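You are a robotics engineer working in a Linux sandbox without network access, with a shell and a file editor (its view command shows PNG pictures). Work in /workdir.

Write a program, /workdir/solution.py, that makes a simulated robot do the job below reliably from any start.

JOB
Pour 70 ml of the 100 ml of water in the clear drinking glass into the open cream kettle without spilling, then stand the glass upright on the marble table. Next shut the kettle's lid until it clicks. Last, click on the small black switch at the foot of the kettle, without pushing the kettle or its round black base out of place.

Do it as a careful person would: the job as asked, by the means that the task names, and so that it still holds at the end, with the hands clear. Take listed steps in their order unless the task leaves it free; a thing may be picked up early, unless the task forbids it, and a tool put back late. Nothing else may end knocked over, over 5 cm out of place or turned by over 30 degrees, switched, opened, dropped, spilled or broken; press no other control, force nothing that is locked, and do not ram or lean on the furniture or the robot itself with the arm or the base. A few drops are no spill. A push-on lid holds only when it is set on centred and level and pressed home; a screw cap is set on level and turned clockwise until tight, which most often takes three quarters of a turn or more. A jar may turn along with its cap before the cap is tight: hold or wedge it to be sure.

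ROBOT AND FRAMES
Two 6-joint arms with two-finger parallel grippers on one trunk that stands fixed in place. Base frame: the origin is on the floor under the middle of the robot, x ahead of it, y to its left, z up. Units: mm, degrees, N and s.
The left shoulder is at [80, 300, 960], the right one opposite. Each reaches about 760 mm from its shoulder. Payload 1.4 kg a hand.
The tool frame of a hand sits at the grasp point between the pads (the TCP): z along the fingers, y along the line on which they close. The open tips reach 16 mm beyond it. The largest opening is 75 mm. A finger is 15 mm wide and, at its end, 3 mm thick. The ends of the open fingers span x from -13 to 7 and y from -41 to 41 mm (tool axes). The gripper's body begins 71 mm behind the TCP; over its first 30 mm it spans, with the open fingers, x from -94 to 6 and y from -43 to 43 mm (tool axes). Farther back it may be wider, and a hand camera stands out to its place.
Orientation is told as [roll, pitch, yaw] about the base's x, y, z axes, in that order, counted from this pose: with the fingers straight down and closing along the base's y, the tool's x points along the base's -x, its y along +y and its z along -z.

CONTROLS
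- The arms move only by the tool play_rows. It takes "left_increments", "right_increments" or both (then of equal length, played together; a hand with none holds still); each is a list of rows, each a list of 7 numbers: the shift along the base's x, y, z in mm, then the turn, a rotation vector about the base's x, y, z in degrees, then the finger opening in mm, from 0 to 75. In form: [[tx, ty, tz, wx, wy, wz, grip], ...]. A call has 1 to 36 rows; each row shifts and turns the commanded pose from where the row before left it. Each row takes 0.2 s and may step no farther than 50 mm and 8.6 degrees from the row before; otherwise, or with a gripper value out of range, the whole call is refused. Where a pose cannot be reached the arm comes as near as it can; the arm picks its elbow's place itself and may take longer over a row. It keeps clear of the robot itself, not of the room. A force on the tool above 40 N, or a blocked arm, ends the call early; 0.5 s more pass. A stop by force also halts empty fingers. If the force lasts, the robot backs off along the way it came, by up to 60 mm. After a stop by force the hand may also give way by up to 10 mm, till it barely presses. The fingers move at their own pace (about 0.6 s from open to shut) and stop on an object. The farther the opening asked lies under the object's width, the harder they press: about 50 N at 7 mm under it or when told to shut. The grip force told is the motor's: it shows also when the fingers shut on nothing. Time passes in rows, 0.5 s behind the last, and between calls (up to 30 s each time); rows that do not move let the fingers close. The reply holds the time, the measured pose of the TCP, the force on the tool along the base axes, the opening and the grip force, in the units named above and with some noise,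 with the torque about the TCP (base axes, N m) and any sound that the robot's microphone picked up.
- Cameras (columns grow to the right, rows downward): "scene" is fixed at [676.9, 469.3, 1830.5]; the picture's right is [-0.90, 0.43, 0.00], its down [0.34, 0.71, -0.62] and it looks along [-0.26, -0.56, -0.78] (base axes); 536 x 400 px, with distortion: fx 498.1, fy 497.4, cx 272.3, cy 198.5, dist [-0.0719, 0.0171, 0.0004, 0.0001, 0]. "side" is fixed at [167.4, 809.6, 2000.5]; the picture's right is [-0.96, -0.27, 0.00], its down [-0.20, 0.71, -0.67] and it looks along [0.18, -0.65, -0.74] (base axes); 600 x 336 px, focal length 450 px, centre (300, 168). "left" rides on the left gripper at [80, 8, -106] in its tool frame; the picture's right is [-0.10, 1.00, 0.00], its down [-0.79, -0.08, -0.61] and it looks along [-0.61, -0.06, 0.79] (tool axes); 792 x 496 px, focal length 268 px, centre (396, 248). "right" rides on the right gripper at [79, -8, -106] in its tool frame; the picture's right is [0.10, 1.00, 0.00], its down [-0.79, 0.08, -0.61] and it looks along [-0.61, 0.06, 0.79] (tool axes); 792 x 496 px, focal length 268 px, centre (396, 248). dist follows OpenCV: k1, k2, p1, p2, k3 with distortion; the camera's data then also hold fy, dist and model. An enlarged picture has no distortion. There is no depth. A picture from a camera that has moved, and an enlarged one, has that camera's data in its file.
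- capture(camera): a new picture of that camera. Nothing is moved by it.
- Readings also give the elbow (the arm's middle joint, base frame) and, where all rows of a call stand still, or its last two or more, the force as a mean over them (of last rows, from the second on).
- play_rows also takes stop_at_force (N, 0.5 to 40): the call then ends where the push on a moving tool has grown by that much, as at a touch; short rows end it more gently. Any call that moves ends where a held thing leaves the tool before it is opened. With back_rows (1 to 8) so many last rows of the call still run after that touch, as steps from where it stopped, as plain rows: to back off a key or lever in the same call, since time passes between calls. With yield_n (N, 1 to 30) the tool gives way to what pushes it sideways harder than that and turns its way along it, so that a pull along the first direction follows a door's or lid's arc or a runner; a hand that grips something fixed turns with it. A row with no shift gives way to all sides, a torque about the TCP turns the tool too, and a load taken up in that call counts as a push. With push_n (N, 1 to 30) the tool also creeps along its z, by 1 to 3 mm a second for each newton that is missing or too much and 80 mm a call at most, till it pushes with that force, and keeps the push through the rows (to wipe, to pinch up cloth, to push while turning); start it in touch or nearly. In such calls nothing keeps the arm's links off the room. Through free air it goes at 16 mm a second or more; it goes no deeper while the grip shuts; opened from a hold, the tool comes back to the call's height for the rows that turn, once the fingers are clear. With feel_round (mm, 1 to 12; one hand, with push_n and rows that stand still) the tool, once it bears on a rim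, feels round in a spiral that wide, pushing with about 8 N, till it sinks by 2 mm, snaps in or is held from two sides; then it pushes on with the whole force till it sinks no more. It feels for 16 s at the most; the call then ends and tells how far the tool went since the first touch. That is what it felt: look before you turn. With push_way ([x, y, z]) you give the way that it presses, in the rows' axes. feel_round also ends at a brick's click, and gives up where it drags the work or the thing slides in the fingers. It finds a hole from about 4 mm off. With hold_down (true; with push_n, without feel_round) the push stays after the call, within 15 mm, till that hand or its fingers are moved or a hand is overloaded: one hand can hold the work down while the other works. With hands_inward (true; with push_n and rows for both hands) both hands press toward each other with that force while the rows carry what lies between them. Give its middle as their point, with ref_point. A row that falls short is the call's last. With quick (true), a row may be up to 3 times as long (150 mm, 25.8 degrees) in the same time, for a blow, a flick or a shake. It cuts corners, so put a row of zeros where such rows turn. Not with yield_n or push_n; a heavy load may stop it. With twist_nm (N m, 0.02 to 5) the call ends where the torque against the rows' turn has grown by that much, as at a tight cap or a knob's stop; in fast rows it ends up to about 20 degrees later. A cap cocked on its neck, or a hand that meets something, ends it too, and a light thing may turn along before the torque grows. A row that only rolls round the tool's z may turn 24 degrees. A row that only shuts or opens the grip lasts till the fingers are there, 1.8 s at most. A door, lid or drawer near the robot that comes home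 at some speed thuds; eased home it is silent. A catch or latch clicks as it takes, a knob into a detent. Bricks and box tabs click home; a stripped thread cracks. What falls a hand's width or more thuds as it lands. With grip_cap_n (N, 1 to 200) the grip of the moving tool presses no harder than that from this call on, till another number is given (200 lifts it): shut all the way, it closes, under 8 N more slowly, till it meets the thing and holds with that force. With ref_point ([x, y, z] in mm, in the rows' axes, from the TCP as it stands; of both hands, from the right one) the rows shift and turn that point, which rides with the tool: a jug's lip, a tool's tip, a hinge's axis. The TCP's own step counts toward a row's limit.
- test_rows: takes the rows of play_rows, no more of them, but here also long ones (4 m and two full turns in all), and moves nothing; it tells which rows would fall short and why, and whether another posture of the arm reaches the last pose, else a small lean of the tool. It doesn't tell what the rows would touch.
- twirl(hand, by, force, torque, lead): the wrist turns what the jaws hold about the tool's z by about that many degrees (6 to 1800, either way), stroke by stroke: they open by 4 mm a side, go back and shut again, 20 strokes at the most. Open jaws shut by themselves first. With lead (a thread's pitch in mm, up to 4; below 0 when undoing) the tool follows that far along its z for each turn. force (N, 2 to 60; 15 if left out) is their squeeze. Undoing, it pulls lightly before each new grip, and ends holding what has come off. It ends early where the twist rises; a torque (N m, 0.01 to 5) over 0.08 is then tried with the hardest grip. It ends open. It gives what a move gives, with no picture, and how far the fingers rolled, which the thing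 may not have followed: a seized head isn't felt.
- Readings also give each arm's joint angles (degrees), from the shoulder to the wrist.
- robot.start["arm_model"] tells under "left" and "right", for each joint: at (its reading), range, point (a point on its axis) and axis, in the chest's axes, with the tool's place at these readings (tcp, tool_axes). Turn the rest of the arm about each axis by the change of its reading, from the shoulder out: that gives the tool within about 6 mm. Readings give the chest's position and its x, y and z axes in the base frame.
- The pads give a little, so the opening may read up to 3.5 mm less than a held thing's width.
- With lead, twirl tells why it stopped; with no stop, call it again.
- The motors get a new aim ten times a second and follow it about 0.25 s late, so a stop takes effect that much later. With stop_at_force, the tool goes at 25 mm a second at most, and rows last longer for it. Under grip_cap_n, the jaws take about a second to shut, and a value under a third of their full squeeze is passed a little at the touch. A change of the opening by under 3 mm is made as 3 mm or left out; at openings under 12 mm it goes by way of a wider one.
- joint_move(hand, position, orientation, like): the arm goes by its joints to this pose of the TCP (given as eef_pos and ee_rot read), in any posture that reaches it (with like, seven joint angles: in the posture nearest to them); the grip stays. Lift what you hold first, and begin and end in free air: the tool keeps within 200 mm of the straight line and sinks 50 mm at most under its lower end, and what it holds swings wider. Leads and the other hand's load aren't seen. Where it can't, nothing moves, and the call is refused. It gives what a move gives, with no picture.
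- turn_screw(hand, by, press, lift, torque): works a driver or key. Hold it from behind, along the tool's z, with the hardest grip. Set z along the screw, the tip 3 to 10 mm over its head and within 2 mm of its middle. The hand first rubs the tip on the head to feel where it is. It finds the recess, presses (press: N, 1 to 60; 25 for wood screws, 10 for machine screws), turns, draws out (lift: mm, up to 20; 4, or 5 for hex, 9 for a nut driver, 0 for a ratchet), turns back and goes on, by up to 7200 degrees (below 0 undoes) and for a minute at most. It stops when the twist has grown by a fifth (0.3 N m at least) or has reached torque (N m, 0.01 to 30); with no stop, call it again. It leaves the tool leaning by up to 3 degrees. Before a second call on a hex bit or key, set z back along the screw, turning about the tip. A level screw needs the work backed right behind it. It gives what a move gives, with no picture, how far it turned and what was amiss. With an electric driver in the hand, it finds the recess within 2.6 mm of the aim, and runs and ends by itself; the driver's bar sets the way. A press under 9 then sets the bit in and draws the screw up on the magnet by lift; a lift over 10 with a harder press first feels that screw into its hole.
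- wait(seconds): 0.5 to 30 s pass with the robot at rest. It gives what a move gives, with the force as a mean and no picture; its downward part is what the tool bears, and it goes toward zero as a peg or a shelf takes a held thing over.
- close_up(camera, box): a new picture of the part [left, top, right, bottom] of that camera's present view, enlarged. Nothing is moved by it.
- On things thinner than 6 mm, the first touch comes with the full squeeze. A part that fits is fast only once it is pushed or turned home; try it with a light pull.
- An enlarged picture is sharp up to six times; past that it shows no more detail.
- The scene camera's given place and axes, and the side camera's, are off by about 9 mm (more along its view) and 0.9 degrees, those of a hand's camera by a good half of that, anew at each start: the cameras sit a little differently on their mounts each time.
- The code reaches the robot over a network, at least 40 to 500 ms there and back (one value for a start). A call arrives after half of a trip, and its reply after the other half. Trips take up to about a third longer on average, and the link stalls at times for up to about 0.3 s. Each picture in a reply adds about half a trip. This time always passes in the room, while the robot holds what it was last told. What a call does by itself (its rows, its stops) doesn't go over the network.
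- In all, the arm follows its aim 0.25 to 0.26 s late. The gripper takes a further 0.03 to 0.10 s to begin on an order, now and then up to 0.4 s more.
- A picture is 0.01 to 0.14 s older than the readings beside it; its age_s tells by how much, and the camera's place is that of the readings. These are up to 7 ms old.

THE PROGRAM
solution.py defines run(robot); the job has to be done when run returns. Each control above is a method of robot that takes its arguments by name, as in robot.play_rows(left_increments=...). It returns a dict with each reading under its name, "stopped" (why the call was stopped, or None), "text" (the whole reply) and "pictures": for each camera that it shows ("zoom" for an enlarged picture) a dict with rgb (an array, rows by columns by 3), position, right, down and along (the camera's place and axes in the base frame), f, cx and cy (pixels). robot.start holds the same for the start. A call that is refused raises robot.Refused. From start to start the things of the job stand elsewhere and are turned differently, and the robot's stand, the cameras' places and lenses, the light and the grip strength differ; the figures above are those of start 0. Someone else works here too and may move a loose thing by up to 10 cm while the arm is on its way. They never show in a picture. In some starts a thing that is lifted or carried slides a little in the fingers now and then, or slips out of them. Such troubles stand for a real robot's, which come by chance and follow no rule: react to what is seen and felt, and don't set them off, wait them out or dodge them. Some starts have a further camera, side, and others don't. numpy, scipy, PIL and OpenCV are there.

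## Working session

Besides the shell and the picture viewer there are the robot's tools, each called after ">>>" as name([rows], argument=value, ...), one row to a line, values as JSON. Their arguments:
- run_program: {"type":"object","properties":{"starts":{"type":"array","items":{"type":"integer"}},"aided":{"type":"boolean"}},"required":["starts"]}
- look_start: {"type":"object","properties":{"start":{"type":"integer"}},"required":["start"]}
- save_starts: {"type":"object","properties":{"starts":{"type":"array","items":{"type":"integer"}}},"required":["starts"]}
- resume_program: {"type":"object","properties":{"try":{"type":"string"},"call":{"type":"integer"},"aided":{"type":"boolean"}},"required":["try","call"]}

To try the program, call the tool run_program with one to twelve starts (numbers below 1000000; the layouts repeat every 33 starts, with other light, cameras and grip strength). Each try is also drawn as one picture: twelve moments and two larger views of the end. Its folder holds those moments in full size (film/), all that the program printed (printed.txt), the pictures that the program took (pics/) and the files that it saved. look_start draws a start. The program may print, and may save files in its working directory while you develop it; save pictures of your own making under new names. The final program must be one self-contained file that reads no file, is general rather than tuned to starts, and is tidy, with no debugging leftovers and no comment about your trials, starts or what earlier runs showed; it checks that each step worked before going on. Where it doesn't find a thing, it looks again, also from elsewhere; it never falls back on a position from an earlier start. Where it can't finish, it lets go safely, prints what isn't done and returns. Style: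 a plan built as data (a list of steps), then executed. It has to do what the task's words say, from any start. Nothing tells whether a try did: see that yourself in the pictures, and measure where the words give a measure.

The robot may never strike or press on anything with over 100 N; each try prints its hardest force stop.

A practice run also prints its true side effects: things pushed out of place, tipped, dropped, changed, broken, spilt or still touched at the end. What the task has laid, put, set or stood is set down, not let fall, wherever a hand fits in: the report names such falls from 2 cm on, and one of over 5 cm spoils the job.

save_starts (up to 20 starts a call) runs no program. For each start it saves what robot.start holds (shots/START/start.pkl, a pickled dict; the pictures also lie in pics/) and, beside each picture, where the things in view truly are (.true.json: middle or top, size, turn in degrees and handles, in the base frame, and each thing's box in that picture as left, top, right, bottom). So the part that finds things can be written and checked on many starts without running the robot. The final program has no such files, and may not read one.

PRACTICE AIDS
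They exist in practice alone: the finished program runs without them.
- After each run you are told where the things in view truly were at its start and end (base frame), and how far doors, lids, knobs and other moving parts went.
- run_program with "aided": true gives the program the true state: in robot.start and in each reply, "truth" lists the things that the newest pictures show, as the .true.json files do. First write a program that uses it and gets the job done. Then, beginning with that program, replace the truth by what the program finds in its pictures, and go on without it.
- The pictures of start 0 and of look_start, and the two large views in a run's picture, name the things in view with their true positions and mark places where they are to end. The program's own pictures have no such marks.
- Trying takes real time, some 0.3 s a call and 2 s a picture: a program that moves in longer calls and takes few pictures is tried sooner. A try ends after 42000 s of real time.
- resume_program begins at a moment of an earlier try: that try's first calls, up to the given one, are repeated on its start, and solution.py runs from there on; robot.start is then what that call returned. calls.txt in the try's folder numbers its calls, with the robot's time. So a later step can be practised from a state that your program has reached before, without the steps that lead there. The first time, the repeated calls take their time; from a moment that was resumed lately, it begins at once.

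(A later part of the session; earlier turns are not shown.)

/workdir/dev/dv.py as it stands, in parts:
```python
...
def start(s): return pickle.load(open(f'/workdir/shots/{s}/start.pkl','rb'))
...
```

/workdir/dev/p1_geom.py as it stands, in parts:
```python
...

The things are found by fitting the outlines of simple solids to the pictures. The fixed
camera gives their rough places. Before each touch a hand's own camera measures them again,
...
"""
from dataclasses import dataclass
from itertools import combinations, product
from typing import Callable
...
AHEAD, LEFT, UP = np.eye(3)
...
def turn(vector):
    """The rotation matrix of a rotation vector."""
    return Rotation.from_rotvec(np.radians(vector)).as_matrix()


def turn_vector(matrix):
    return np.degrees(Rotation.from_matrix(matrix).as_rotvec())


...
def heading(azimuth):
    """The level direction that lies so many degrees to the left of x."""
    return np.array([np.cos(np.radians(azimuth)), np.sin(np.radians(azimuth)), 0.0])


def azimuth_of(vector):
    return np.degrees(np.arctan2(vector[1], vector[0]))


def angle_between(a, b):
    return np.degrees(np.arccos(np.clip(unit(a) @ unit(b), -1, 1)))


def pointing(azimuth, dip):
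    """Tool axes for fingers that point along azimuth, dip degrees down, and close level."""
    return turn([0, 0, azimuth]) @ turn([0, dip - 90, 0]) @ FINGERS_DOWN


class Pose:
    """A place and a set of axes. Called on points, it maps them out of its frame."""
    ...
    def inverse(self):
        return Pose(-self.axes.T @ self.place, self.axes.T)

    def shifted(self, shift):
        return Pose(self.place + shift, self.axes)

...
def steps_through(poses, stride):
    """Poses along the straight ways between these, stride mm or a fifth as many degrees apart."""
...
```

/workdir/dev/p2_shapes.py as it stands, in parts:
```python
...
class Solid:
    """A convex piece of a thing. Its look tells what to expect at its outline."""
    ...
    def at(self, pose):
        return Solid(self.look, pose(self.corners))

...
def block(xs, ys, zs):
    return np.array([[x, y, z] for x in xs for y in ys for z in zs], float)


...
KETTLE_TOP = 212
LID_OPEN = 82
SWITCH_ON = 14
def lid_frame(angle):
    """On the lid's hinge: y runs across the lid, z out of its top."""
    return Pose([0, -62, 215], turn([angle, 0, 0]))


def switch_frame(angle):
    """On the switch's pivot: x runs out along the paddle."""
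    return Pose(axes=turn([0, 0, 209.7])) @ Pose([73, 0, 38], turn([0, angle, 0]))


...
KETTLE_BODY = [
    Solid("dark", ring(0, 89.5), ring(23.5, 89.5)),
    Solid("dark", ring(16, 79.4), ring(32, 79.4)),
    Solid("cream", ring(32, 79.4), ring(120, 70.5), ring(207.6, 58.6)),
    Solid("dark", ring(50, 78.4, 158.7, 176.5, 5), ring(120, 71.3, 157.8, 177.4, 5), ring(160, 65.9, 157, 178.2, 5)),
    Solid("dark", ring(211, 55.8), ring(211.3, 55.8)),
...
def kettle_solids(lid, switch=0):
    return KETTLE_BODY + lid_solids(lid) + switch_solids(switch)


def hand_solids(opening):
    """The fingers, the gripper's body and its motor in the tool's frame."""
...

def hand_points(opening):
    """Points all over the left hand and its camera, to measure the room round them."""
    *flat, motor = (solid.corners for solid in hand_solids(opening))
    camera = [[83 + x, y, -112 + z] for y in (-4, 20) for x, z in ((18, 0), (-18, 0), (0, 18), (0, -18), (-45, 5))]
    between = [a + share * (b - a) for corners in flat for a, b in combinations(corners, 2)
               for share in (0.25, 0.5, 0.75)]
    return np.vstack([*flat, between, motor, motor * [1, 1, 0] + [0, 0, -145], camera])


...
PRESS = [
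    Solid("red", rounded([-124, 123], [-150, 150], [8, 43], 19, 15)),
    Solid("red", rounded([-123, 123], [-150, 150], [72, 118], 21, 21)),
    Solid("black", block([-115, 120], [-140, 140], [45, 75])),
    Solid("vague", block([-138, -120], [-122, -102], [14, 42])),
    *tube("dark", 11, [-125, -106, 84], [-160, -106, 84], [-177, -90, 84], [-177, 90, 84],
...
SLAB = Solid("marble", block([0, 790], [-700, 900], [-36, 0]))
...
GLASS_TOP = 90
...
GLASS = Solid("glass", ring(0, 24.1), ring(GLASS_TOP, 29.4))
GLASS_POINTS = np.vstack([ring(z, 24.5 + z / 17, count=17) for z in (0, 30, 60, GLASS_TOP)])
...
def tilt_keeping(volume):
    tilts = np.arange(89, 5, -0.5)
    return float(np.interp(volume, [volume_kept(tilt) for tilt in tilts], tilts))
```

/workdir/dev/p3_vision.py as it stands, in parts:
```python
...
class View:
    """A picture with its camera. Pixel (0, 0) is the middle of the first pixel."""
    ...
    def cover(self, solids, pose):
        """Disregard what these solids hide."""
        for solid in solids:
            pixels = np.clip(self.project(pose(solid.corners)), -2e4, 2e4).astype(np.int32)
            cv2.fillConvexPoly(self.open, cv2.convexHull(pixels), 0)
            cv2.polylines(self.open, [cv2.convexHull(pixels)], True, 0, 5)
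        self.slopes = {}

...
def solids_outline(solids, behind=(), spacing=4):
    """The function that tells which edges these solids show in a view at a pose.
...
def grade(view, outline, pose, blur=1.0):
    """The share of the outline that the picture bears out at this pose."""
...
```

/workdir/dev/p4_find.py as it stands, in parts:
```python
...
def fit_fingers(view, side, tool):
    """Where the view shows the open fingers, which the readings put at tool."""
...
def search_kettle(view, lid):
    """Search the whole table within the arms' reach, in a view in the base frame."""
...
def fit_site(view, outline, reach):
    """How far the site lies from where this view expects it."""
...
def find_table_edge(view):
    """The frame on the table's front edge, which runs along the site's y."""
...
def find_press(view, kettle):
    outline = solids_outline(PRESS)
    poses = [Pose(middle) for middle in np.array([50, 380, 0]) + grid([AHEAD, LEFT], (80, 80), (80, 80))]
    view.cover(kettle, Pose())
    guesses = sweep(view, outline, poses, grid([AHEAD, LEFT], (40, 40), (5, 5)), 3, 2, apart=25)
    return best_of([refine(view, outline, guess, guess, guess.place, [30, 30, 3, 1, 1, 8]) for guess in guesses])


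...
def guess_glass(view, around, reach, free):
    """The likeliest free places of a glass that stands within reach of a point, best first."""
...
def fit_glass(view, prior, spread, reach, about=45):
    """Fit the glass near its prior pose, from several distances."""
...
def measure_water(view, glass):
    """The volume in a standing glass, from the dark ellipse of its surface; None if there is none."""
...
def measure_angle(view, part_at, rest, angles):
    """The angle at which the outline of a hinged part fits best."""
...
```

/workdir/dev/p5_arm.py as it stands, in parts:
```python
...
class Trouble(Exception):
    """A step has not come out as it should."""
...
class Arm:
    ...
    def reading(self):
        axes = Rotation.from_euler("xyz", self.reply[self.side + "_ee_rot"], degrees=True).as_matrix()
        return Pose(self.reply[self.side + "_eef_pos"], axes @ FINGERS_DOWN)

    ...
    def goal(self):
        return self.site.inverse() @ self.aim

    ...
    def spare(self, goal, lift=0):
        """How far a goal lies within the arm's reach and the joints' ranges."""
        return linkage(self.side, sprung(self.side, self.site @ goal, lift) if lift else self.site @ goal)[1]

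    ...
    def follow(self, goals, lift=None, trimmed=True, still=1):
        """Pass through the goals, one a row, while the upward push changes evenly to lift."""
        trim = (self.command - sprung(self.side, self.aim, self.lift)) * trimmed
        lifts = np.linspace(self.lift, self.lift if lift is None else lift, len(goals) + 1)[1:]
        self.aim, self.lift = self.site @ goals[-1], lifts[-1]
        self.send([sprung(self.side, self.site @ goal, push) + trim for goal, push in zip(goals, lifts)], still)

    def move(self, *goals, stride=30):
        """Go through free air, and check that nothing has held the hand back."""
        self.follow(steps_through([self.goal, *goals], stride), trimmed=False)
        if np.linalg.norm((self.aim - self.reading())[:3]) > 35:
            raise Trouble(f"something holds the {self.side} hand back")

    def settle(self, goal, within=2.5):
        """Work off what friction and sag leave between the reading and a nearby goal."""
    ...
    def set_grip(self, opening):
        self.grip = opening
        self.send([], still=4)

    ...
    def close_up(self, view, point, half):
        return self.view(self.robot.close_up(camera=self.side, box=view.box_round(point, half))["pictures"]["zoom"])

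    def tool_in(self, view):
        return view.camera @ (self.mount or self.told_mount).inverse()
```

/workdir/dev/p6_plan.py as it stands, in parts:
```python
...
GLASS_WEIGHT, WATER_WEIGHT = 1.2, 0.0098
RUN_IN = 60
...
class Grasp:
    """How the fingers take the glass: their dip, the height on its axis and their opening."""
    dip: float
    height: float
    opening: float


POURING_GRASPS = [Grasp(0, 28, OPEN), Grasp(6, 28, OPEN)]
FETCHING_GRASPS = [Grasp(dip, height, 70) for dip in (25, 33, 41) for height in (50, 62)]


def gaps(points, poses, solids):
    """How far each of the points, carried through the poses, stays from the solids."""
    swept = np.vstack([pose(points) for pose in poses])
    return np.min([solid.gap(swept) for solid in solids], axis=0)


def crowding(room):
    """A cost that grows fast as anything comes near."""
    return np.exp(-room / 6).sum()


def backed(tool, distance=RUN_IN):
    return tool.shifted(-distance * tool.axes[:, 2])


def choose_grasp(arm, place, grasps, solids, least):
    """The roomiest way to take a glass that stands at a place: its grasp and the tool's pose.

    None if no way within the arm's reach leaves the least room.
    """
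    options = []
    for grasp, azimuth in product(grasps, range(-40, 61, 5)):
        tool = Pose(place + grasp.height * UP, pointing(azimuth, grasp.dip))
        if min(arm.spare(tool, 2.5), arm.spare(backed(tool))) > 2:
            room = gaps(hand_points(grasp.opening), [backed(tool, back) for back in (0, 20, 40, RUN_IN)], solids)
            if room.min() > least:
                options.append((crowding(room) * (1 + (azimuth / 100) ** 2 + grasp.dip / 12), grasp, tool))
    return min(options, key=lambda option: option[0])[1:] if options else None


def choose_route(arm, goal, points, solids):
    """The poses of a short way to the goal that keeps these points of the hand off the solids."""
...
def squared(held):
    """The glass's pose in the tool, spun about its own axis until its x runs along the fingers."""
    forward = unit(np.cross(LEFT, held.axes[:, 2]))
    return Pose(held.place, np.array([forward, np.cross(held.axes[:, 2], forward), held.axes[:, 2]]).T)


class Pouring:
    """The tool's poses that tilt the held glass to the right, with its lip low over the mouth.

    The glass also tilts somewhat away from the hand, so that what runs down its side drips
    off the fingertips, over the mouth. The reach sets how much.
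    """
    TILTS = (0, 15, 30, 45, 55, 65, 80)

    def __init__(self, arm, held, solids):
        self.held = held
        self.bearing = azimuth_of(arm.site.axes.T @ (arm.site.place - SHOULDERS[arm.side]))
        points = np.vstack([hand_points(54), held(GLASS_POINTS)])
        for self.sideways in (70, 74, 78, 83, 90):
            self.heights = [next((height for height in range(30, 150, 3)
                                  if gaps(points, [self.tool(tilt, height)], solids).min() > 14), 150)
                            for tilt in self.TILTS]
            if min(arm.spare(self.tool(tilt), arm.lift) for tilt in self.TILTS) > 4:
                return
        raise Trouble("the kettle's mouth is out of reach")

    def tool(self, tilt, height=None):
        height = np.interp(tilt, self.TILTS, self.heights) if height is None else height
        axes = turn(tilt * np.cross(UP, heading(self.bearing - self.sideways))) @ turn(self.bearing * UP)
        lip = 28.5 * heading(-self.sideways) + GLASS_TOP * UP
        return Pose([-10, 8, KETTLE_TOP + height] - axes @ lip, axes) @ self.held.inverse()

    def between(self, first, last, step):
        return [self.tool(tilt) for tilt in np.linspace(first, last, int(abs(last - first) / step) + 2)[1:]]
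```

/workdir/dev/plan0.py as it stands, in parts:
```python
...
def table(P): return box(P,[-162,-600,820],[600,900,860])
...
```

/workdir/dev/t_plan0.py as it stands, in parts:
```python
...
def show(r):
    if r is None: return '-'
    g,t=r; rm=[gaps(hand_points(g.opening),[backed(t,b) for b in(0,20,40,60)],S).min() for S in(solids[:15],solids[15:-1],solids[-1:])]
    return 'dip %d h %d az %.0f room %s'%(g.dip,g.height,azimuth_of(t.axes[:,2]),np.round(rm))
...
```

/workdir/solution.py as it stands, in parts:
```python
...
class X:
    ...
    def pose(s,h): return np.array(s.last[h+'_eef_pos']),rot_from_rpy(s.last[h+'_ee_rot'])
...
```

```bash
cd /workdir/dev; export OPENBLAS_NUM_THREADS=1; python3 - <<'E'
s=open('p6_plan.py').read()
s=s.replace('''POURING_GRASPS = [Grasp(0, 28, OPEN), Grasp(6, 28, OPEN)]
FETCHING_GRASPS = [Grasp(dip, height, 70) for dip in (25, 33, 41) for height in (50, 62)]
''','''FETCHING_GRASPS = [Grasp(25, 62, 70), Grasp(35, 55, 70)]


def pouring_grasp(arm):
    """Low on the glass. Near the shoulder the wrist needs a slight dip; far away that costs reach."""
    distance = np.linalg.norm(arm.site.place - SHOULDERS[arm.side])
    return Grasp(np.interp(distance, [640, 710], [8, 0]), 28, OPEN)
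''')
s=s.replace('''(1 + (azimuth / 100) ** 2 + grasp.dip / 12)''','''(1 + (azimuth / 100) ** 2)''')
a=s.index('    The glass also tilts')
s=s[:a]+'''    The glass also tilts somewhat away from the hand, so that what runs down its side drips
    off the fingertips, over the mouth. Where the reach is short it eases off from that.
    """
    TILTS = (0, 15, 30, 45, 55, 65, 80)

    def __init__(self, arm, held, solids):
        self.held = held
        self.bearing = azimuth_of(arm.site.axes.T @ (arm.site.place - SHOULDERS[arm.side]))
        points = np.vstack([hand_points(54), held(GLASS_POINTS)])
        for ease in np.linspace(0, 1, 9):
            self.sideways = 70 + 20 * ease
            self.target = np.array([-6 - 20 * ease, -2 + 20 * ease, KETTLE_TOP])
            self.heights = [next((height for height in range(30, 150, 3)
                                  if gaps(points, [self.tool(tilt, height)], solids).min() > 14), 150)
                            for tilt in self.TILTS]
            if min(arm.spare(self.tool(tilt), arm.lift) for tilt in self.TILTS) > 7:
                return
        raise Trouble("the kettle's mouth is out of reach")

    def tool(self, tilt, height=None):
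        height = np.interp(tilt, self.TILTS, self.heights) if height is None else height
        axes = turn(tilt * np.cross(UP, heading(self.bearing - self.sideways))) @ turn(self.bearing * UP)
        lip = 28.5 * heading(-self.sideways) + GLASS_TOP * UP
        return Pose(self.target + height * UP - axes @ lip, axes) @ self.held.inverse()

    def between(self, first, last, step):
        return [self.tool(tilt) for tilt in np.linspace(first, last, int(abs(last - first) / step) + 2)[1:]]
'''
open('p6_plan.py','w').write(s)
s=open('p2_shapes.py').read()
s=s.replace('def hand_points(opening):','@cache\ndef hand_points(opening):')
s=s.replace('"""Points all over the left hand and its camera, to measure the room round them."""','"""Points all over a hand and its camera, to measure the room round them."""')
s=s.replace('for y in (-4, 20) for x','for y in (-20, 0, 20) for x')
open('p2_shapes.py','w').write(s)
s=open('p1_geom.py').read()
s=s.replace('from dataclasses import dataclass\n','from collections import Counter\nfrom dataclasses import dataclass\nfrom functools import cache\n')
open('p1_geom.py','w').write(s)
E
cat > p7_job.py <<'E'
# ---------------------------------------------------------------- what is known of the job

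TO_POUR, TOLD_WATER = 70, 100
CLINGING = 5.5  # ml that stay behind the lip of a tilted glass
LOOSE = [10, 10, 6, 2, 2, 5]
IN_HAND = [8, 3, 8, 5, 5, 5]


class Job:
    """The two arms and what has been seen of the things, in the site's frame."""

    def __init__(self, robot):
        self.robot = robot
        self.left, self.right = Arm(robot, "left"), Arm(robot, "right")
        self.edge = self.press = None
        self.lid, self.switch = LID_OPEN, 0
        self.glass = None  # its place while it stands
        self.held = self.grasp = None  # its pose in the left tool while it is held, and how it was taken
        self.first_water = self.water = None
        self.pours = 0

    @property
    def missing(self):
        """What is still to be poured."""
        return TO_POUR - (self.first_water - self.water)

    def appliances(self):
        return kettle_solids(self.lid, self.switch) + ([part.at(self.press) for part in PRESS] if self.press else [])

    def fixtures(self):
        return self.appliances() + [SLAB.at(self.edge)]

    def is_free(self, place):
        """Whether a glass can stand there."""
        return (self.edge.inverse()(place)[0] > 10
                and gaps(GLASS_POINTS, [Pose(place)], self.appliances()).min() > -6)

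    def carried(self, arm):
        return self.held if arm is self.left else None

    def travel(self, arm, goal):
        """Move a hand, with what it holds, round the things."""
        held = self.carried(arm)
        points = np.vstack([hand_points(max(arm.grip, 54 if held else 0)), *([held(GLASS_POINTS)] if held else [])])
        standing = [] if self.glass is None else [GLASS.at(Pose(self.glass))]
        arm.move(*choose_route(arm, goal, points, self.fixtures() + standing), stride=16 if held else 30)

    def sight(self, arm, reach):
        """A new view from a hand, and how the appliances lie in it."""
        view, held = arm.view(), self.carried(arm)
        view.cover(hand_solids(arm.opening) + ([GLASS.at(held)] if held else []), arm.tool_in(view))
        return view, fit_site(view, solids_outline(self.appliances(), [SLAB.at(self.edge)]), reach)

    def look(self, arm, reach=12, must=True):
        """Correct the arm's idea of the site by a new view, and return that view."""
        view, match = self.sight(arm, reach)
        kettle = solids_outline(kettle_solids(self.lid, self.switch), [SLAB.at(self.edge)])
        if min(match.score, grade(view, kettle, match.pose).score) > 0.5:
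            arm.site = arm.site @ match.pose
            view.put(match.pose.inverse() @ view.camera)
        elif must:
            raise Trouble(f"the {arm.side} hand does not see the kettle where it should be")
        return view

    def see_glass(self, view, prior, spread):
        """The glass's pose near a prior one, or None, and the left hand's close-up that shows it."""
        close = self.left.close_up(view, prior(45 * UP), 75)
        if close.place[2] < 0:
            between = self.edge.inverse()((close.place + prior.place) / 2)[1]
            close.cover([Solid("marble", block([0, 120], [between - 60, between + 60], [-36, 2]))], self.edge)
        match = fit_glass(close, prior, spread, 12)
        return match.pose if match.score > 0.55 else None, close

    def see_held_glass(self, view):
        """Measure how the glass sits in the fingers now; it may have slid."""
        self.check_hold()
        tool = self.left.tool_in(view)
        glass, _ = self.see_glass(view, tool @ self.held, IN_HAND)
        if glass:
            self.held = squared(tool.inverse() @ glass)
        return tool @ self.held

    def check_hold(self):
        if not 40 < self.left.opening < 64:
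            raise Trouble("the glass is not in the fingers")

    def clear_spot(self):
        """A place on the table where the glass can be stood and taken for pouring."""
        for along in (135, 115, 155, 95, 175, 75):
            place = self.edge([52, along, 0])
            if self.is_free(place) and choose_grasp(self.left, place, [pouring_grasp(self.left)], self.fixtures(), 14):
                return place
        raise Trouble("there is no free place for the glass")


# ---------------------------------------------------------------- the steps

LOOKOUTS = {"left": [Pose([-250, 170, 190], pointing(12, 38)), Pose([-240, 60, 230], pointing(0, 45))],
            "right": [Pose([-240, -150, 185], pointing(3, 36))]}
FINGERTIP = np.array([7, 0, 13])


def rest_pose(arm):
    return arm.site.inverse() @ Pose(SHOULDERS[arm.side] + [240, 0, 50], pointing(0, 60))


def ready_hands(job):
    """Raise the hands, and find from their fingers how their cameras truly sit."""
    for arm in (job.left, job.right):
        first = arm.view(job.robot.start["pictures"][arm.side])
        arm.move(arm.goal.shifted([-20, 0, 60]), rest_pose(arm))
        for picture in (lambda: first, arm.view):
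            if not arm.mount:
                view = picture()
                fingers = fit_fingers(view, arm.side, arm.tool_in(view))
                arm.mount = fingers.pose.inverse() @ view.camera if fingers.score > 0.5 else None
        if not arm.mount:
            raise Trouble(f"the {arm.side} camera does not show its fingers")


def find_kettle(job):
    """Find the kettle and the table's edge roughly, with one camera after another."""
    for camera in [name for name in ("scene", "side", "left", "right") if name in job.robot.start["pictures"]]:
        view = View(job.robot.capture(camera=camera)["pictures"][camera])
        kettle = search_kettle(view, job.lid)
        if kettle.score > 0.6:
            view.put(kettle.pose.inverse() @ view.camera)
            edge = find_table_edge(view)
            if edge.score > 0.3:
                job.left.site = job.right.site = kettle.pose
                job.edge, job.press = edge.pose, None
                return
    raise Trouble("no camera shows the kettle on the table")


def inspect_glass(job, place):
    """Look closely at a glass expected near a place. If it stands there, note its place and water."""
    arm = job.left
    stands = [Pose(place - 100 * heading(azimuth) + 155 * UP, pointing(azimuth, 42)) for azimuth in range(-30, 46, 15)]
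    job.glass = place
    job.travel(arm, min(stands, key=lambda stand: (crowding(gaps(hand_points(OPEN), [stand], job.fixtures()))
                                                   + abs(azimuth_of(stand.axes[:, 2])) / 100)))
    glass, close = job.see_glass(job.look(arm), Pose(place), ON_TABLE)
    job.glass = glass.place * [1, 1, 0] if glass else None
    if glass:
        job.water = measure_water(close, glass) or job.water or TOLD_WATER
        job.first_water = job.first_water if job.pours else job.water
    return bool(glass)


def find_glass(job):
    """Survey the table with the left hand: the press, the table's edge and the glass."""
    arm = job.left
    for lookout in LOOKOUTS["left"]:
        arm.grip = SHUT
        job.travel(arm, lookout)
        job.press = None
        view = job.look(arm, reach=54)
        edge, press = find_table_edge(view), find_press(view, kettle_solids(job.lid))
        job.edge = edge.pose if edge.score > 0.7 else job.edge
        job.press = press.pose if press.score > 0.55 else None
        arm.grip = OPEN
        for guess in guess_glass(view, np.array([-40, 150, 0]), 150, job.is_free)[:2]:
            if inspect_glass(job, guess.place * [1, 1, 0]):
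                return
    raise Trouble("no upright glass is to be seen")


def pick_up(job, grasps, least):
    """Take the standing glass, aiming anew on the way in, and lift it just clear of the table."""
    arm = job.left
    choice = choose_grasp(arm, job.glass, grasps, job.fixtures(), least)
    if not choice:
        raise Trouble("there is no room to take the glass")
    grasp, tool = choice
    arm.grip = grasp.opening
    job.travel(arm, backed(tool))
    glass = Pose(job.glass)
    for back in (RUN_IN, 0):
        arm.move(backed(tool, back), stride=10)
        arm.settle(backed(tool, back))
        glass, _ = job.see_glass(job.look(arm, must=False), glass, LOOSE)
        if not glass:
            raise Trouble("the glass is no longer where it stood")
        tool = Pose(glass.place + grasp.height * UP, tool.axes)
        arm.settle(backed(tool, back))
    job.glass, job.grasp, job.held = None, grasp, squared(arm.pose.inverse() @ glass)
    arm.set_grip(SHUT)
    job.check_hold()
    arm.follow(steps_through([tool, tool.shifted(15 * UP)], 2), lift=GLASS_WEIGHT + WATER_WEIGHT * job.water)
    arm.settle(tool.shifted(15 * UP), within=4)
    job.check_hold()


def put_down(job, above):
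    """Stand the held glass on the clear spot, coming from so far above it, and back away."""
    arm, place = job.left, job.clear_spot()
    azimuth = azimuth_of(choose_grasp(arm, place, [job.grasp], job.fixtures(), -20)[1].axes[:, 2])
    standing = Pose(place, turn(azimuth * UP))
    job.travel(arm, standing.shifted(above * UP) @ job.held.inverse())
    job.see_held_glass(job.look(arm, must=False))
    tool = standing @ job.held.inverse()
    arm.move(tool.shifted(12 * UP), stride=12)
    arm.settle(tool.shifted(12 * UP))
    for depth in (8, 20, 32):
        arm.follow(steps_through([arm.goal, tool.shifted(-depth * UP)], 2), lift=0, still=2)
        if arm.pose.place[2] > arm.goal.place[2] + 1:
            break
    arm.set_grip(job.grasp.opening)
    job.glass, job.held = place, None
    arm.settle(tool, within=4)
    arm.move(backed(tool), stride=12)


def glass_is_hemmed_in(job):
    return wants_water(job) and not choose_grasp(job.left, job.glass, [pouring_grasp(job.left)], job.fixtures(), 14)


def wants_water(job):
    return job.missing > 6 and job.pours < 3


def fetch_glass(job):
    """Move the glass from between the appliances to where it can be taken low and level."""
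    pick_up(job, FETCHING_GRASPS, 0)
    put_down(job, 15)
    if not inspect_glass(job, job.glass):
        raise Trouble("the glass does not stand where it was put")


def take_glass(job):
    pick_up(job, [pouring_grasp(job.left)], 12)


def aim_glass(job, must):
    job.see_held_glass(job.look(job.left, must=must))
    return Pouring(job.left, job.held, job.fixtures())


def true_tilt(job):
    view, match = job.sight(job.left, 3)
    return angle_between(job.see_held_glass(view).axes[:, 2], match.pose.axes[:, 2])


def pour(job):
    """Tilt the glass briskly, so that the water doesn't creep down its side, till just the rest stays in."""
    arm = job.left
    job.travel(arm, Pouring(arm, job.held, job.fixtures()).tool(0).shifted([-50, 80, 0]))
    pouring = aim_glass(job, must=True)
    ready, wanted = min(tilt_keeping(job.water) - 18, 30), tilt_keeping(job.first_water - TO_POUR - CLINGING)
    arm.move(pouring.tool(0), *pouring.between(0, ready, 10), stride=14)
    arm.settle(pouring.tool(ready))
    pouring = aim_glass(job, must=False)
    arm.settle(pouring.tool(ready))
    job.pours += 1
    tilt = wanted - 2.5
    try:
        arm.follow(pouring.between(ready, tilt, 3.5), still=2)
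        for _ in range(3):
            short = wanted - true_tilt(job)
            if short < 0.5:
                break
            arm.follow(pouring.between(tilt, tilt + min(short, 6), 3.5), still=2)
            tilt += min(short, 6)
        job.robot.wait(seconds=1)
        job.water = job.first_water - TO_POUR
    finally:
        arm.follow(pouring.between(tilt, ready, 5), lift=GLASS_WEIGHT + WATER_WEIGHT * job.water, still=6)
        arm.follow(pouring.between(ready, 0, 4))


def stand_glass(job):
    put_down(job, 70)


def check_water(job):
    if not inspect_glass(job, job.glass):
        raise Trouble("the glass does not stand where it was put")
    if wants_water(job):
        raise Trouble(f"{job.missing:.0f} ml are still missing")
    print(f"Poured {TO_POUR - job.missing:.0f} ml; {job.water:.0f} ml are left in the glass.")
    job.travel(job.left, rest_pose(job.left))


def check_kettle(job):
    """See from the right hand's lookout how the lid and the switch stand."""
    arm = job.right
    arm.grip = SHUT
    job.travel(arm, LOOKOUTS["right"][0])
    view = job.look(arm, reach=54)
    lid = measure_angle(arm.close_up(view, np.array([0, -20, 255]), 85), lid_solids, KETTLE_BODY,
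                        np.r_[-1:6:0.5, 6:96:2])
    switch = measure_angle(arm.close_up(view, switch_frame(0)([35, 0, 0]), 40), switch_solids, KETTLE_BODY,
                           np.r_[-2:18:1])
    if lid is None or switch is None:
        raise Trouble("the lid or the switch is not to be seen")
    job.lid, job.switch = lid, switch


def touching(point, azimuth, dip):
    """The pose that puts the lower corner of the shut fingertips on a point."""
    axes = pointing(azimuth, dip)
    return Pose(point - axes @ FINGERTIP, axes)


def on_lid(job, angle, over):
    """The right hand's pose with its fingertips over the lid, beside the knob."""
    arm = job.right
    bearing = azimuth_of(arm.site.axes.T @ (arm.site.place - SHOULDERS["right"]))
    return touching(lid_frame(angle)([-23, np.interp(angle, [0, 40], [90, 84]), 5 + over]), bearing, 11)


def swing_lid(job):
    arm = job.right
    job.travel(arm, on_lid(job, job.lid, 45))
    job.look(arm)
    arm.settle(on_lid(job, job.lid, 45), within=4)
    arm.move(*(on_lid(job, angle, 18) for angle in np.linspace(job.lid, 3, 12)), stride=12)
    job.lid = 3


def press_until_click(job, touch, forces):
    """Press straight down at a pose, harder step by step, and come away again."""
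    arm, clicks = job.right, job.right.clicks
    arm.move(touch.shifted(18 * UP), stride=12)
    for _ in range(2):
        arm.settle(touch.shifted(18 * UP))
        job.look(arm)
    arm.settle(touch.shifted(5 * UP))
    try:
        for force in forces:
            arm.follow([touch] * 4, lift=-force, still=2)
            if arm.clicks > clicks:
                break
            job.look(arm, reach=6, must=False)
    finally:
        arm.follow([touch] * (2 - int(arm.lift)), lift=0)
        arm.move(touch.shifted(35 * UP), stride=12)
    return arm.clicks > clicks


def lid_is_open(job):
    return job.lid > 10


def lid_is_unlatched(job):
    return job.lid > 1.4


def latch_lid(job):
    job.travel(job.right, on_lid(job, job.lid, 18))
    clicked = press_until_click(job, on_lid(job, job.lid, 0), np.arange(4, 33, 3.5))
    job.lid = 0 if clicked else job.lid
    check_kettle(job)
    if lid_is_unlatched(job):
        raise Trouble("the lid has not latched")


def switch_is_off(job):
    return job.switch < SWITCH_ON / 2


def click_switch(job):
    touch = touching(switch_frame(0)([44, 0, 1.5]), 29, 48)
    job.travel(job.right, touch.shifted([-25, -15, 45]))
    job.look(job.right)
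    clicked = press_until_click(job, touch, np.arange(2.5, 17, 2))
    job.switch = SWITCH_ON if clicked else job.switch
    check_kettle(job)
    if switch_is_off(job):
        raise Trouble("the switch has not clicked on")


def clear_hands(job):
    """Stand the glass if it is still held, and take both hands away from the things."""
    arm = job.left
    if job.held and 40 < arm.opening < 64:
        put_down(job, 40)
    elif job.held:
        job.held = None
        arm.set_grip(OPEN)
        arm.follow([arm.pose], lift=0, trimmed=False)
    for arm in (job.left, job.right):
        if job.edge and np.linalg.norm(arm.pose.place - rest_pose(arm).place) > 30:
            arm.move(backed(arm.goal, 40), stride=12) if arm.spare(backed(arm.goal, 40)) > 2 else None
            job.travel(arm, rest_pose(arm))


# ---------------------------------------------------------------- the plan

@dataclass(frozen=True)
class Step:
    name: str
    action: Callable
    again_from: str  # where the plan goes on when this step has gone wrong
    needed: Callable = lambda job: True


PLAN = [
    Step("ready the hands", ready_hands, "ready the hands"),
    Step("find the kettle", find_kettle, "find the kettle"),
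    Step("find the glass", find_glass, "find the kettle"),
    Step("move the glass into the open", fetch_glass, "find the kettle", glass_is_hemmed_in),
    Step("take the glass", take_glass, "find the kettle", wants_water),
    Step("pour the water", pour, "find the kettle", wants_water),
    Step("stand the glass on the table", stand_glass, "find the kettle", lambda job: job.held),
    Step("check the water", check_water, "find the kettle"),
    Step("look at the lid and the switch", check_kettle, "find the kettle"),
    Step("swing the lid down", swing_lid, "look at the lid and the switch", lid_is_open),
    Step("press the lid till it clicks", latch_lid, "look at the lid and the switch", lid_is_unlatched),
    Step("click the switch on", click_switch, "look at the lid and the switch", switch_is_off),
    Step("clear the hands", clear_hands, "clear the hands"),
]
TRIES = 4


def attempt(name, action, job):
    try:
        action(job)
        return True
    except (Trouble, job.robot.Refused) as trouble:
        print(f"Trouble in '{name}': {trouble}.")
        return False


def run(robot):
    job, failures, index = Job(robot), Counter(), 0
    while index < len(PLAN):
        step = PLAN[index]
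        if not step.needed(job) or attempt(step.name, step.action, job):
            index += 1
            continue
        failures[step.name] += 1
        any(attempt("clear the hands", clear_hands, job) for _ in range(TRIES))
        if failures[step.name] == TRIES:
            print("Not done: " + "; ".join(step.name for step in PLAN[index:-1]) + ".")
            return
        index = [step.name for step in PLAN].index(step.again_from)
    print("Done: the water is in the kettle, the lid is latched and the switch is on.")
E
cat > harness.py <<'E'


# ======== dev harness
import builtins as _b, pickle as _pk, time as _t, traceback as _tb
np.set_printoptions(precision=1, suppress=True, linewidth=200)
_LOG = ['log.txt']
def _log(*a):
    with open(_LOG[0], 'a') as f: _b.print(*a, file=f)
def print(*a): _b.print(*a); _log('PRINT', *a)
def _ps(p): return '%s %s' % (p.place, turn_vector(p.axes))
class _Rec:
    def __init__(s, r): s.r = r; s.start = r.start; s.Refused = r.Refused; s.calls = []; s.T = {}; s.note(r.start); s.keep('start', {}, r.start)
    def note(s, r):
        for t in r.get('truth', []) or []: s.T[t['name']] = t
    def keep(s, n, kw, r):
        s.calls.append((n, kw, {k: ({c: {a: b for a, b in p.items() if a != 'rgb'} for c, p in v.items()} if k == 'pictures' else v) for k, v in r.items()}))
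    def __getattr__(s, n):
        def f(**kw):
            r = getattr(s.r, n)(**kw); s.keep(n, kw, r); s.note(r)
            if n in ('capture', 'close_up'):
                T = {t['name']: t for t in r.get('truth', []) or []}; k = s.T.get('kettle base'); x = ''
                if k and 'table glass' in T: g = T['table glass']; x += ' TRUE glass %s tilt %s' % (np.array(g['centre']) - [*k['centre'][:2], 860], g['tilt'])
                if 'kettle lid' in T and _J and _J[0].pours and kw['camera'] == 'right': x += ' lid %s sw %s' % (T['kettle lid'].get('now'), T.get('kettle switch', {}).get('now'))
                _log('  #%d %s %s%s' % (len(s.calls) - 1, n, kw['camera'], x))
            return r
        return f
def _wrap(name, show):
    f = globals()[name]
    def g(*a, **k):
        t = _t.process_time(); r = f(*a, **k); _log('     ', name, show(r, *a), '(%.1fs)' % (_t.process_time() - t)); return r
    globals()[name] = g
_m = lambda r, *a: '%.2f n%d %s' % (r.score, r.count, _ps(r.pose))
for _n in ('fit_fingers', 'search_kettle', 'find_table_edge', 'find_press'): _wrap(_n, _m)
_wrap('fit_site', lambda r, v, *a: '%.2f n%d cam moves %s turn %s' % (r.score, r.count, r.pose.inverse()(v.place) - v.place, turn_vector(r.pose.axes)))
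_wrap('square_to_room', lambda r, *a: '%s +-%s' % r)
_wrap('fit_glass', lambda r, v, prior, *a: '%.2f n%d centre %s lean %.1f moved %s' % (r.score, r.count, r.pose(45 * UP), angle_between(r.pose.axes[:, 2], UP), r.pose - prior))
_wrap('guess_glass', lambda r, v, *a: [(g.place.round().tolist(), round(grade(v, glass_outline, g).score, 2)) for g in r[:3]])
for _n in ('measure_water', 'measure_angle', 'true_tilt'): _wrap(_n, lambda r, *a: r)
_wrap('squared', lambda r, *a: 'held %s %s' % (r.place, r.axes[:, 2] * 57.3))
_wrap('choose_route', lambda r, arm, goal, pts, sol: 'leave %s arrive %s to %s room %.0f' % (r[0].place - arm.goal.place, r[1].place - goal.place, goal.place, gaps(pts, steps_through([arm.goal, *r], 10), sol).min()))
_wrap('aim_glass', lambda r, job, *a: 'sideways %.0f heights %s spare %s' % (r.sideways, r.heights, [round(job.left.spare(r.tool(t), job.left.lift)) for t in r.TILTS]))
_send = Arm.send
def _send2(s, commands, still=1):
    try: _send(s, commands, still)
    finally:
        r = s.reply; ex = [l[:160] for l in r['text'].split('\n') if not l.startswith(('left_', 'right_', 'chest', 'clock', 'left joints', 'right joints'))]
        _log('  #%d t%.1f %s n%d at %s miss %s lift %.1f open %.1f F %s %s %s' % (len(s.robot.calls) - 1, r['clock'], s.side[0], len(commands), s.pose.place, s.reading() - s.aim, s.lift, s.opening, np.array(r.get(s.side + '_mean force') or r[s.side + '_wrist_force']), r['stopped'] or '', ex or ''))
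Arm.send = _send2
_attempt = attempt; _J = []
def attempt(name, action, job):
    _J[:] = [job]; _log('==', name); return _attempt(name, action, job)
_run = run
def run(robot):
    r = _Rec(robot)
    try: _run(r)
    except Exception: _log(_tb.format_exc()); _b.print(_tb.format_exc()[-700:])
    finally:
        if _LOG[0] == 'log.txt': _pk.dump(r.calls, open('calls.pkl', 'wb'))
E
cat > build.sh <<'E'
#!/bin/bash
cd /workdir/dev
python3 - "$1" <<'P'
import glob,sys
parts=[open(f).read().strip('\n') for f in sorted(glob.glob('p[1-9]_*.py'))]
s='\n\n\n'.join(parts)+'\n'
if sys.argv[1]=='dev': s+=open('harness.py').read()
open('/workdir/solution.py','w').write(s); compile(s,'solution.py','exec'); print(len(s.splitlines()),'lines')
P
E
chmod +x build.sh; ./build.sh dev; python3 -m pyflakes ../solution.py 2>&1 | head
```

```text
1363 lines
python3.13: No module named pyflakes
```

>>> run_program(starts=[14], aided=true)

```text
start 14: the program ran to its end; ended at 234 s after 112 calls; force stops 0; side effects: none; picture: runs/011_start14/film.png
truly, at the start (base frame, mm): table glass middle [519.0, 115.0, 905.0], turned -47.0 degrees; kettle middle [630.0, -63.0, 974.0], turned -90.0 degrees; kettle lid middle [631.0, -85.0, 1132.0], turned to 82.0 degrees (shut 0.0, open 82.0); kettle switch middle [533.0, -87.0, 898.0], turned to 0.0 degrees (shut 0.0, open 14.0); kettle base middle [630.0, -32.0, 871.0], turned -90.0 degrees; toaster lever middle [621.0, -400.0, 986.0], slid to -0.0 (shut 0.0, open 76.0); toaster middle [652.0, -400.0, 955.0], turned -90.0 degrees; sandwich press plate middle [663.0, 320.0, 953.0], turned to -0.0 degrees (shut 0.0, open 100.0); sandwich press middle [686.0, 320.0, 894.0], turned -90.0 degrees
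truly, at the end (base frame, mm): table glass middle [522.0, 104.0, 905.0], turned -52.0 degrees; kettle middle [630.0, -63.0, 974.0], turned -90.0 degrees; kettle lid middle [631.0, -85.0, 1132.0], turned to 81.9 degrees (shut 0.0, open 82.0); kettle switch middle [533.0, -87.0, 898.0], turned to 0.0 degrees (shut 0.0, open 14.0); kettle base middle [630.0, -32.0, 871.0], turned -90.0 degrees; toaster cancel button middle [515.0, -370.0, 898.0], slid to -0.0 (shut 0.0, open 2.0); toaster browning dial middle [512.0, -430.0, 898.0], turned to 100.0 degrees (shut 0.0, open 250.0); sandwich press switch middle [549.0, 210.0, 888.0], turned to -7.0 degrees (shut -7.0, open 7.0); toaster lever middle [621.0, -400.0, 986.0], slid to -0.0 (shut 0.0, open 76.0); sandwich press plate middle [663.0, 320.0, 953.0], turned to -0.0 degrees (shut 0.0, open 100.0); toaster middle [652.0, -400.0, 955.0], turned -90.0 degrees; sandwich press middle [686.0, 320.0, 894.0], turned -90.0 degrees
truly, parts that move: kettle lid turns from 0 (shut) to 82 (open) degrees: 82 at the start, 81.9 to 82 on the way, 81.9 at the end; kettle switch turns from 0 (shut) to 14 (open) degrees: 0 at the start, 0 to 0 on the way, 0 at the end; toaster lever slides from 0 (shut) to 76 (open) mm: -0 at the start, -0 to -0 on the way, -0 at the end; sandwich press plate turns from 0 (shut) to 100 (open) degrees: -0 at the start, -0 to -0 on the way, -0 at the end; toaster browning dial turns from 0 (shut) to 250 (open) degrees: 100 at the start, 100 to 100 on the way, 100 at the end; sandwich press switch turns from -7 (shut) to 7 (open) degrees: -7 at the start, -7 to -7 on the way, -7 at the end; toaster cancel button slides from 0 (shut) to 2 (open) mm: -0 at the start, -0 to -0 on the way, -0 at the end
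Poured 69 ml; 31 ml are left in the glass.
Trouble in 'look at the lid and the switch': the lid or the switch is not to be seen.
Poured 69 ml; 31 ml are left in the glass.
Trouble in 'look at the lid and the switch': the lid or the switch is not to be seen.
Poured 69 ml; 32 ml are left in the glass.
Trouble in 'look at the lid and the switch': the lid or the switch is not to be seen.
Poured 69 ml; 32 ml are left in the glass.
Trouble in 'look at the lid and the switch': the lid or the switch is not to be seen.
Not done: look at the lid and the switch; swing the lid down; press the lid till it clicks; click the switch on.
```

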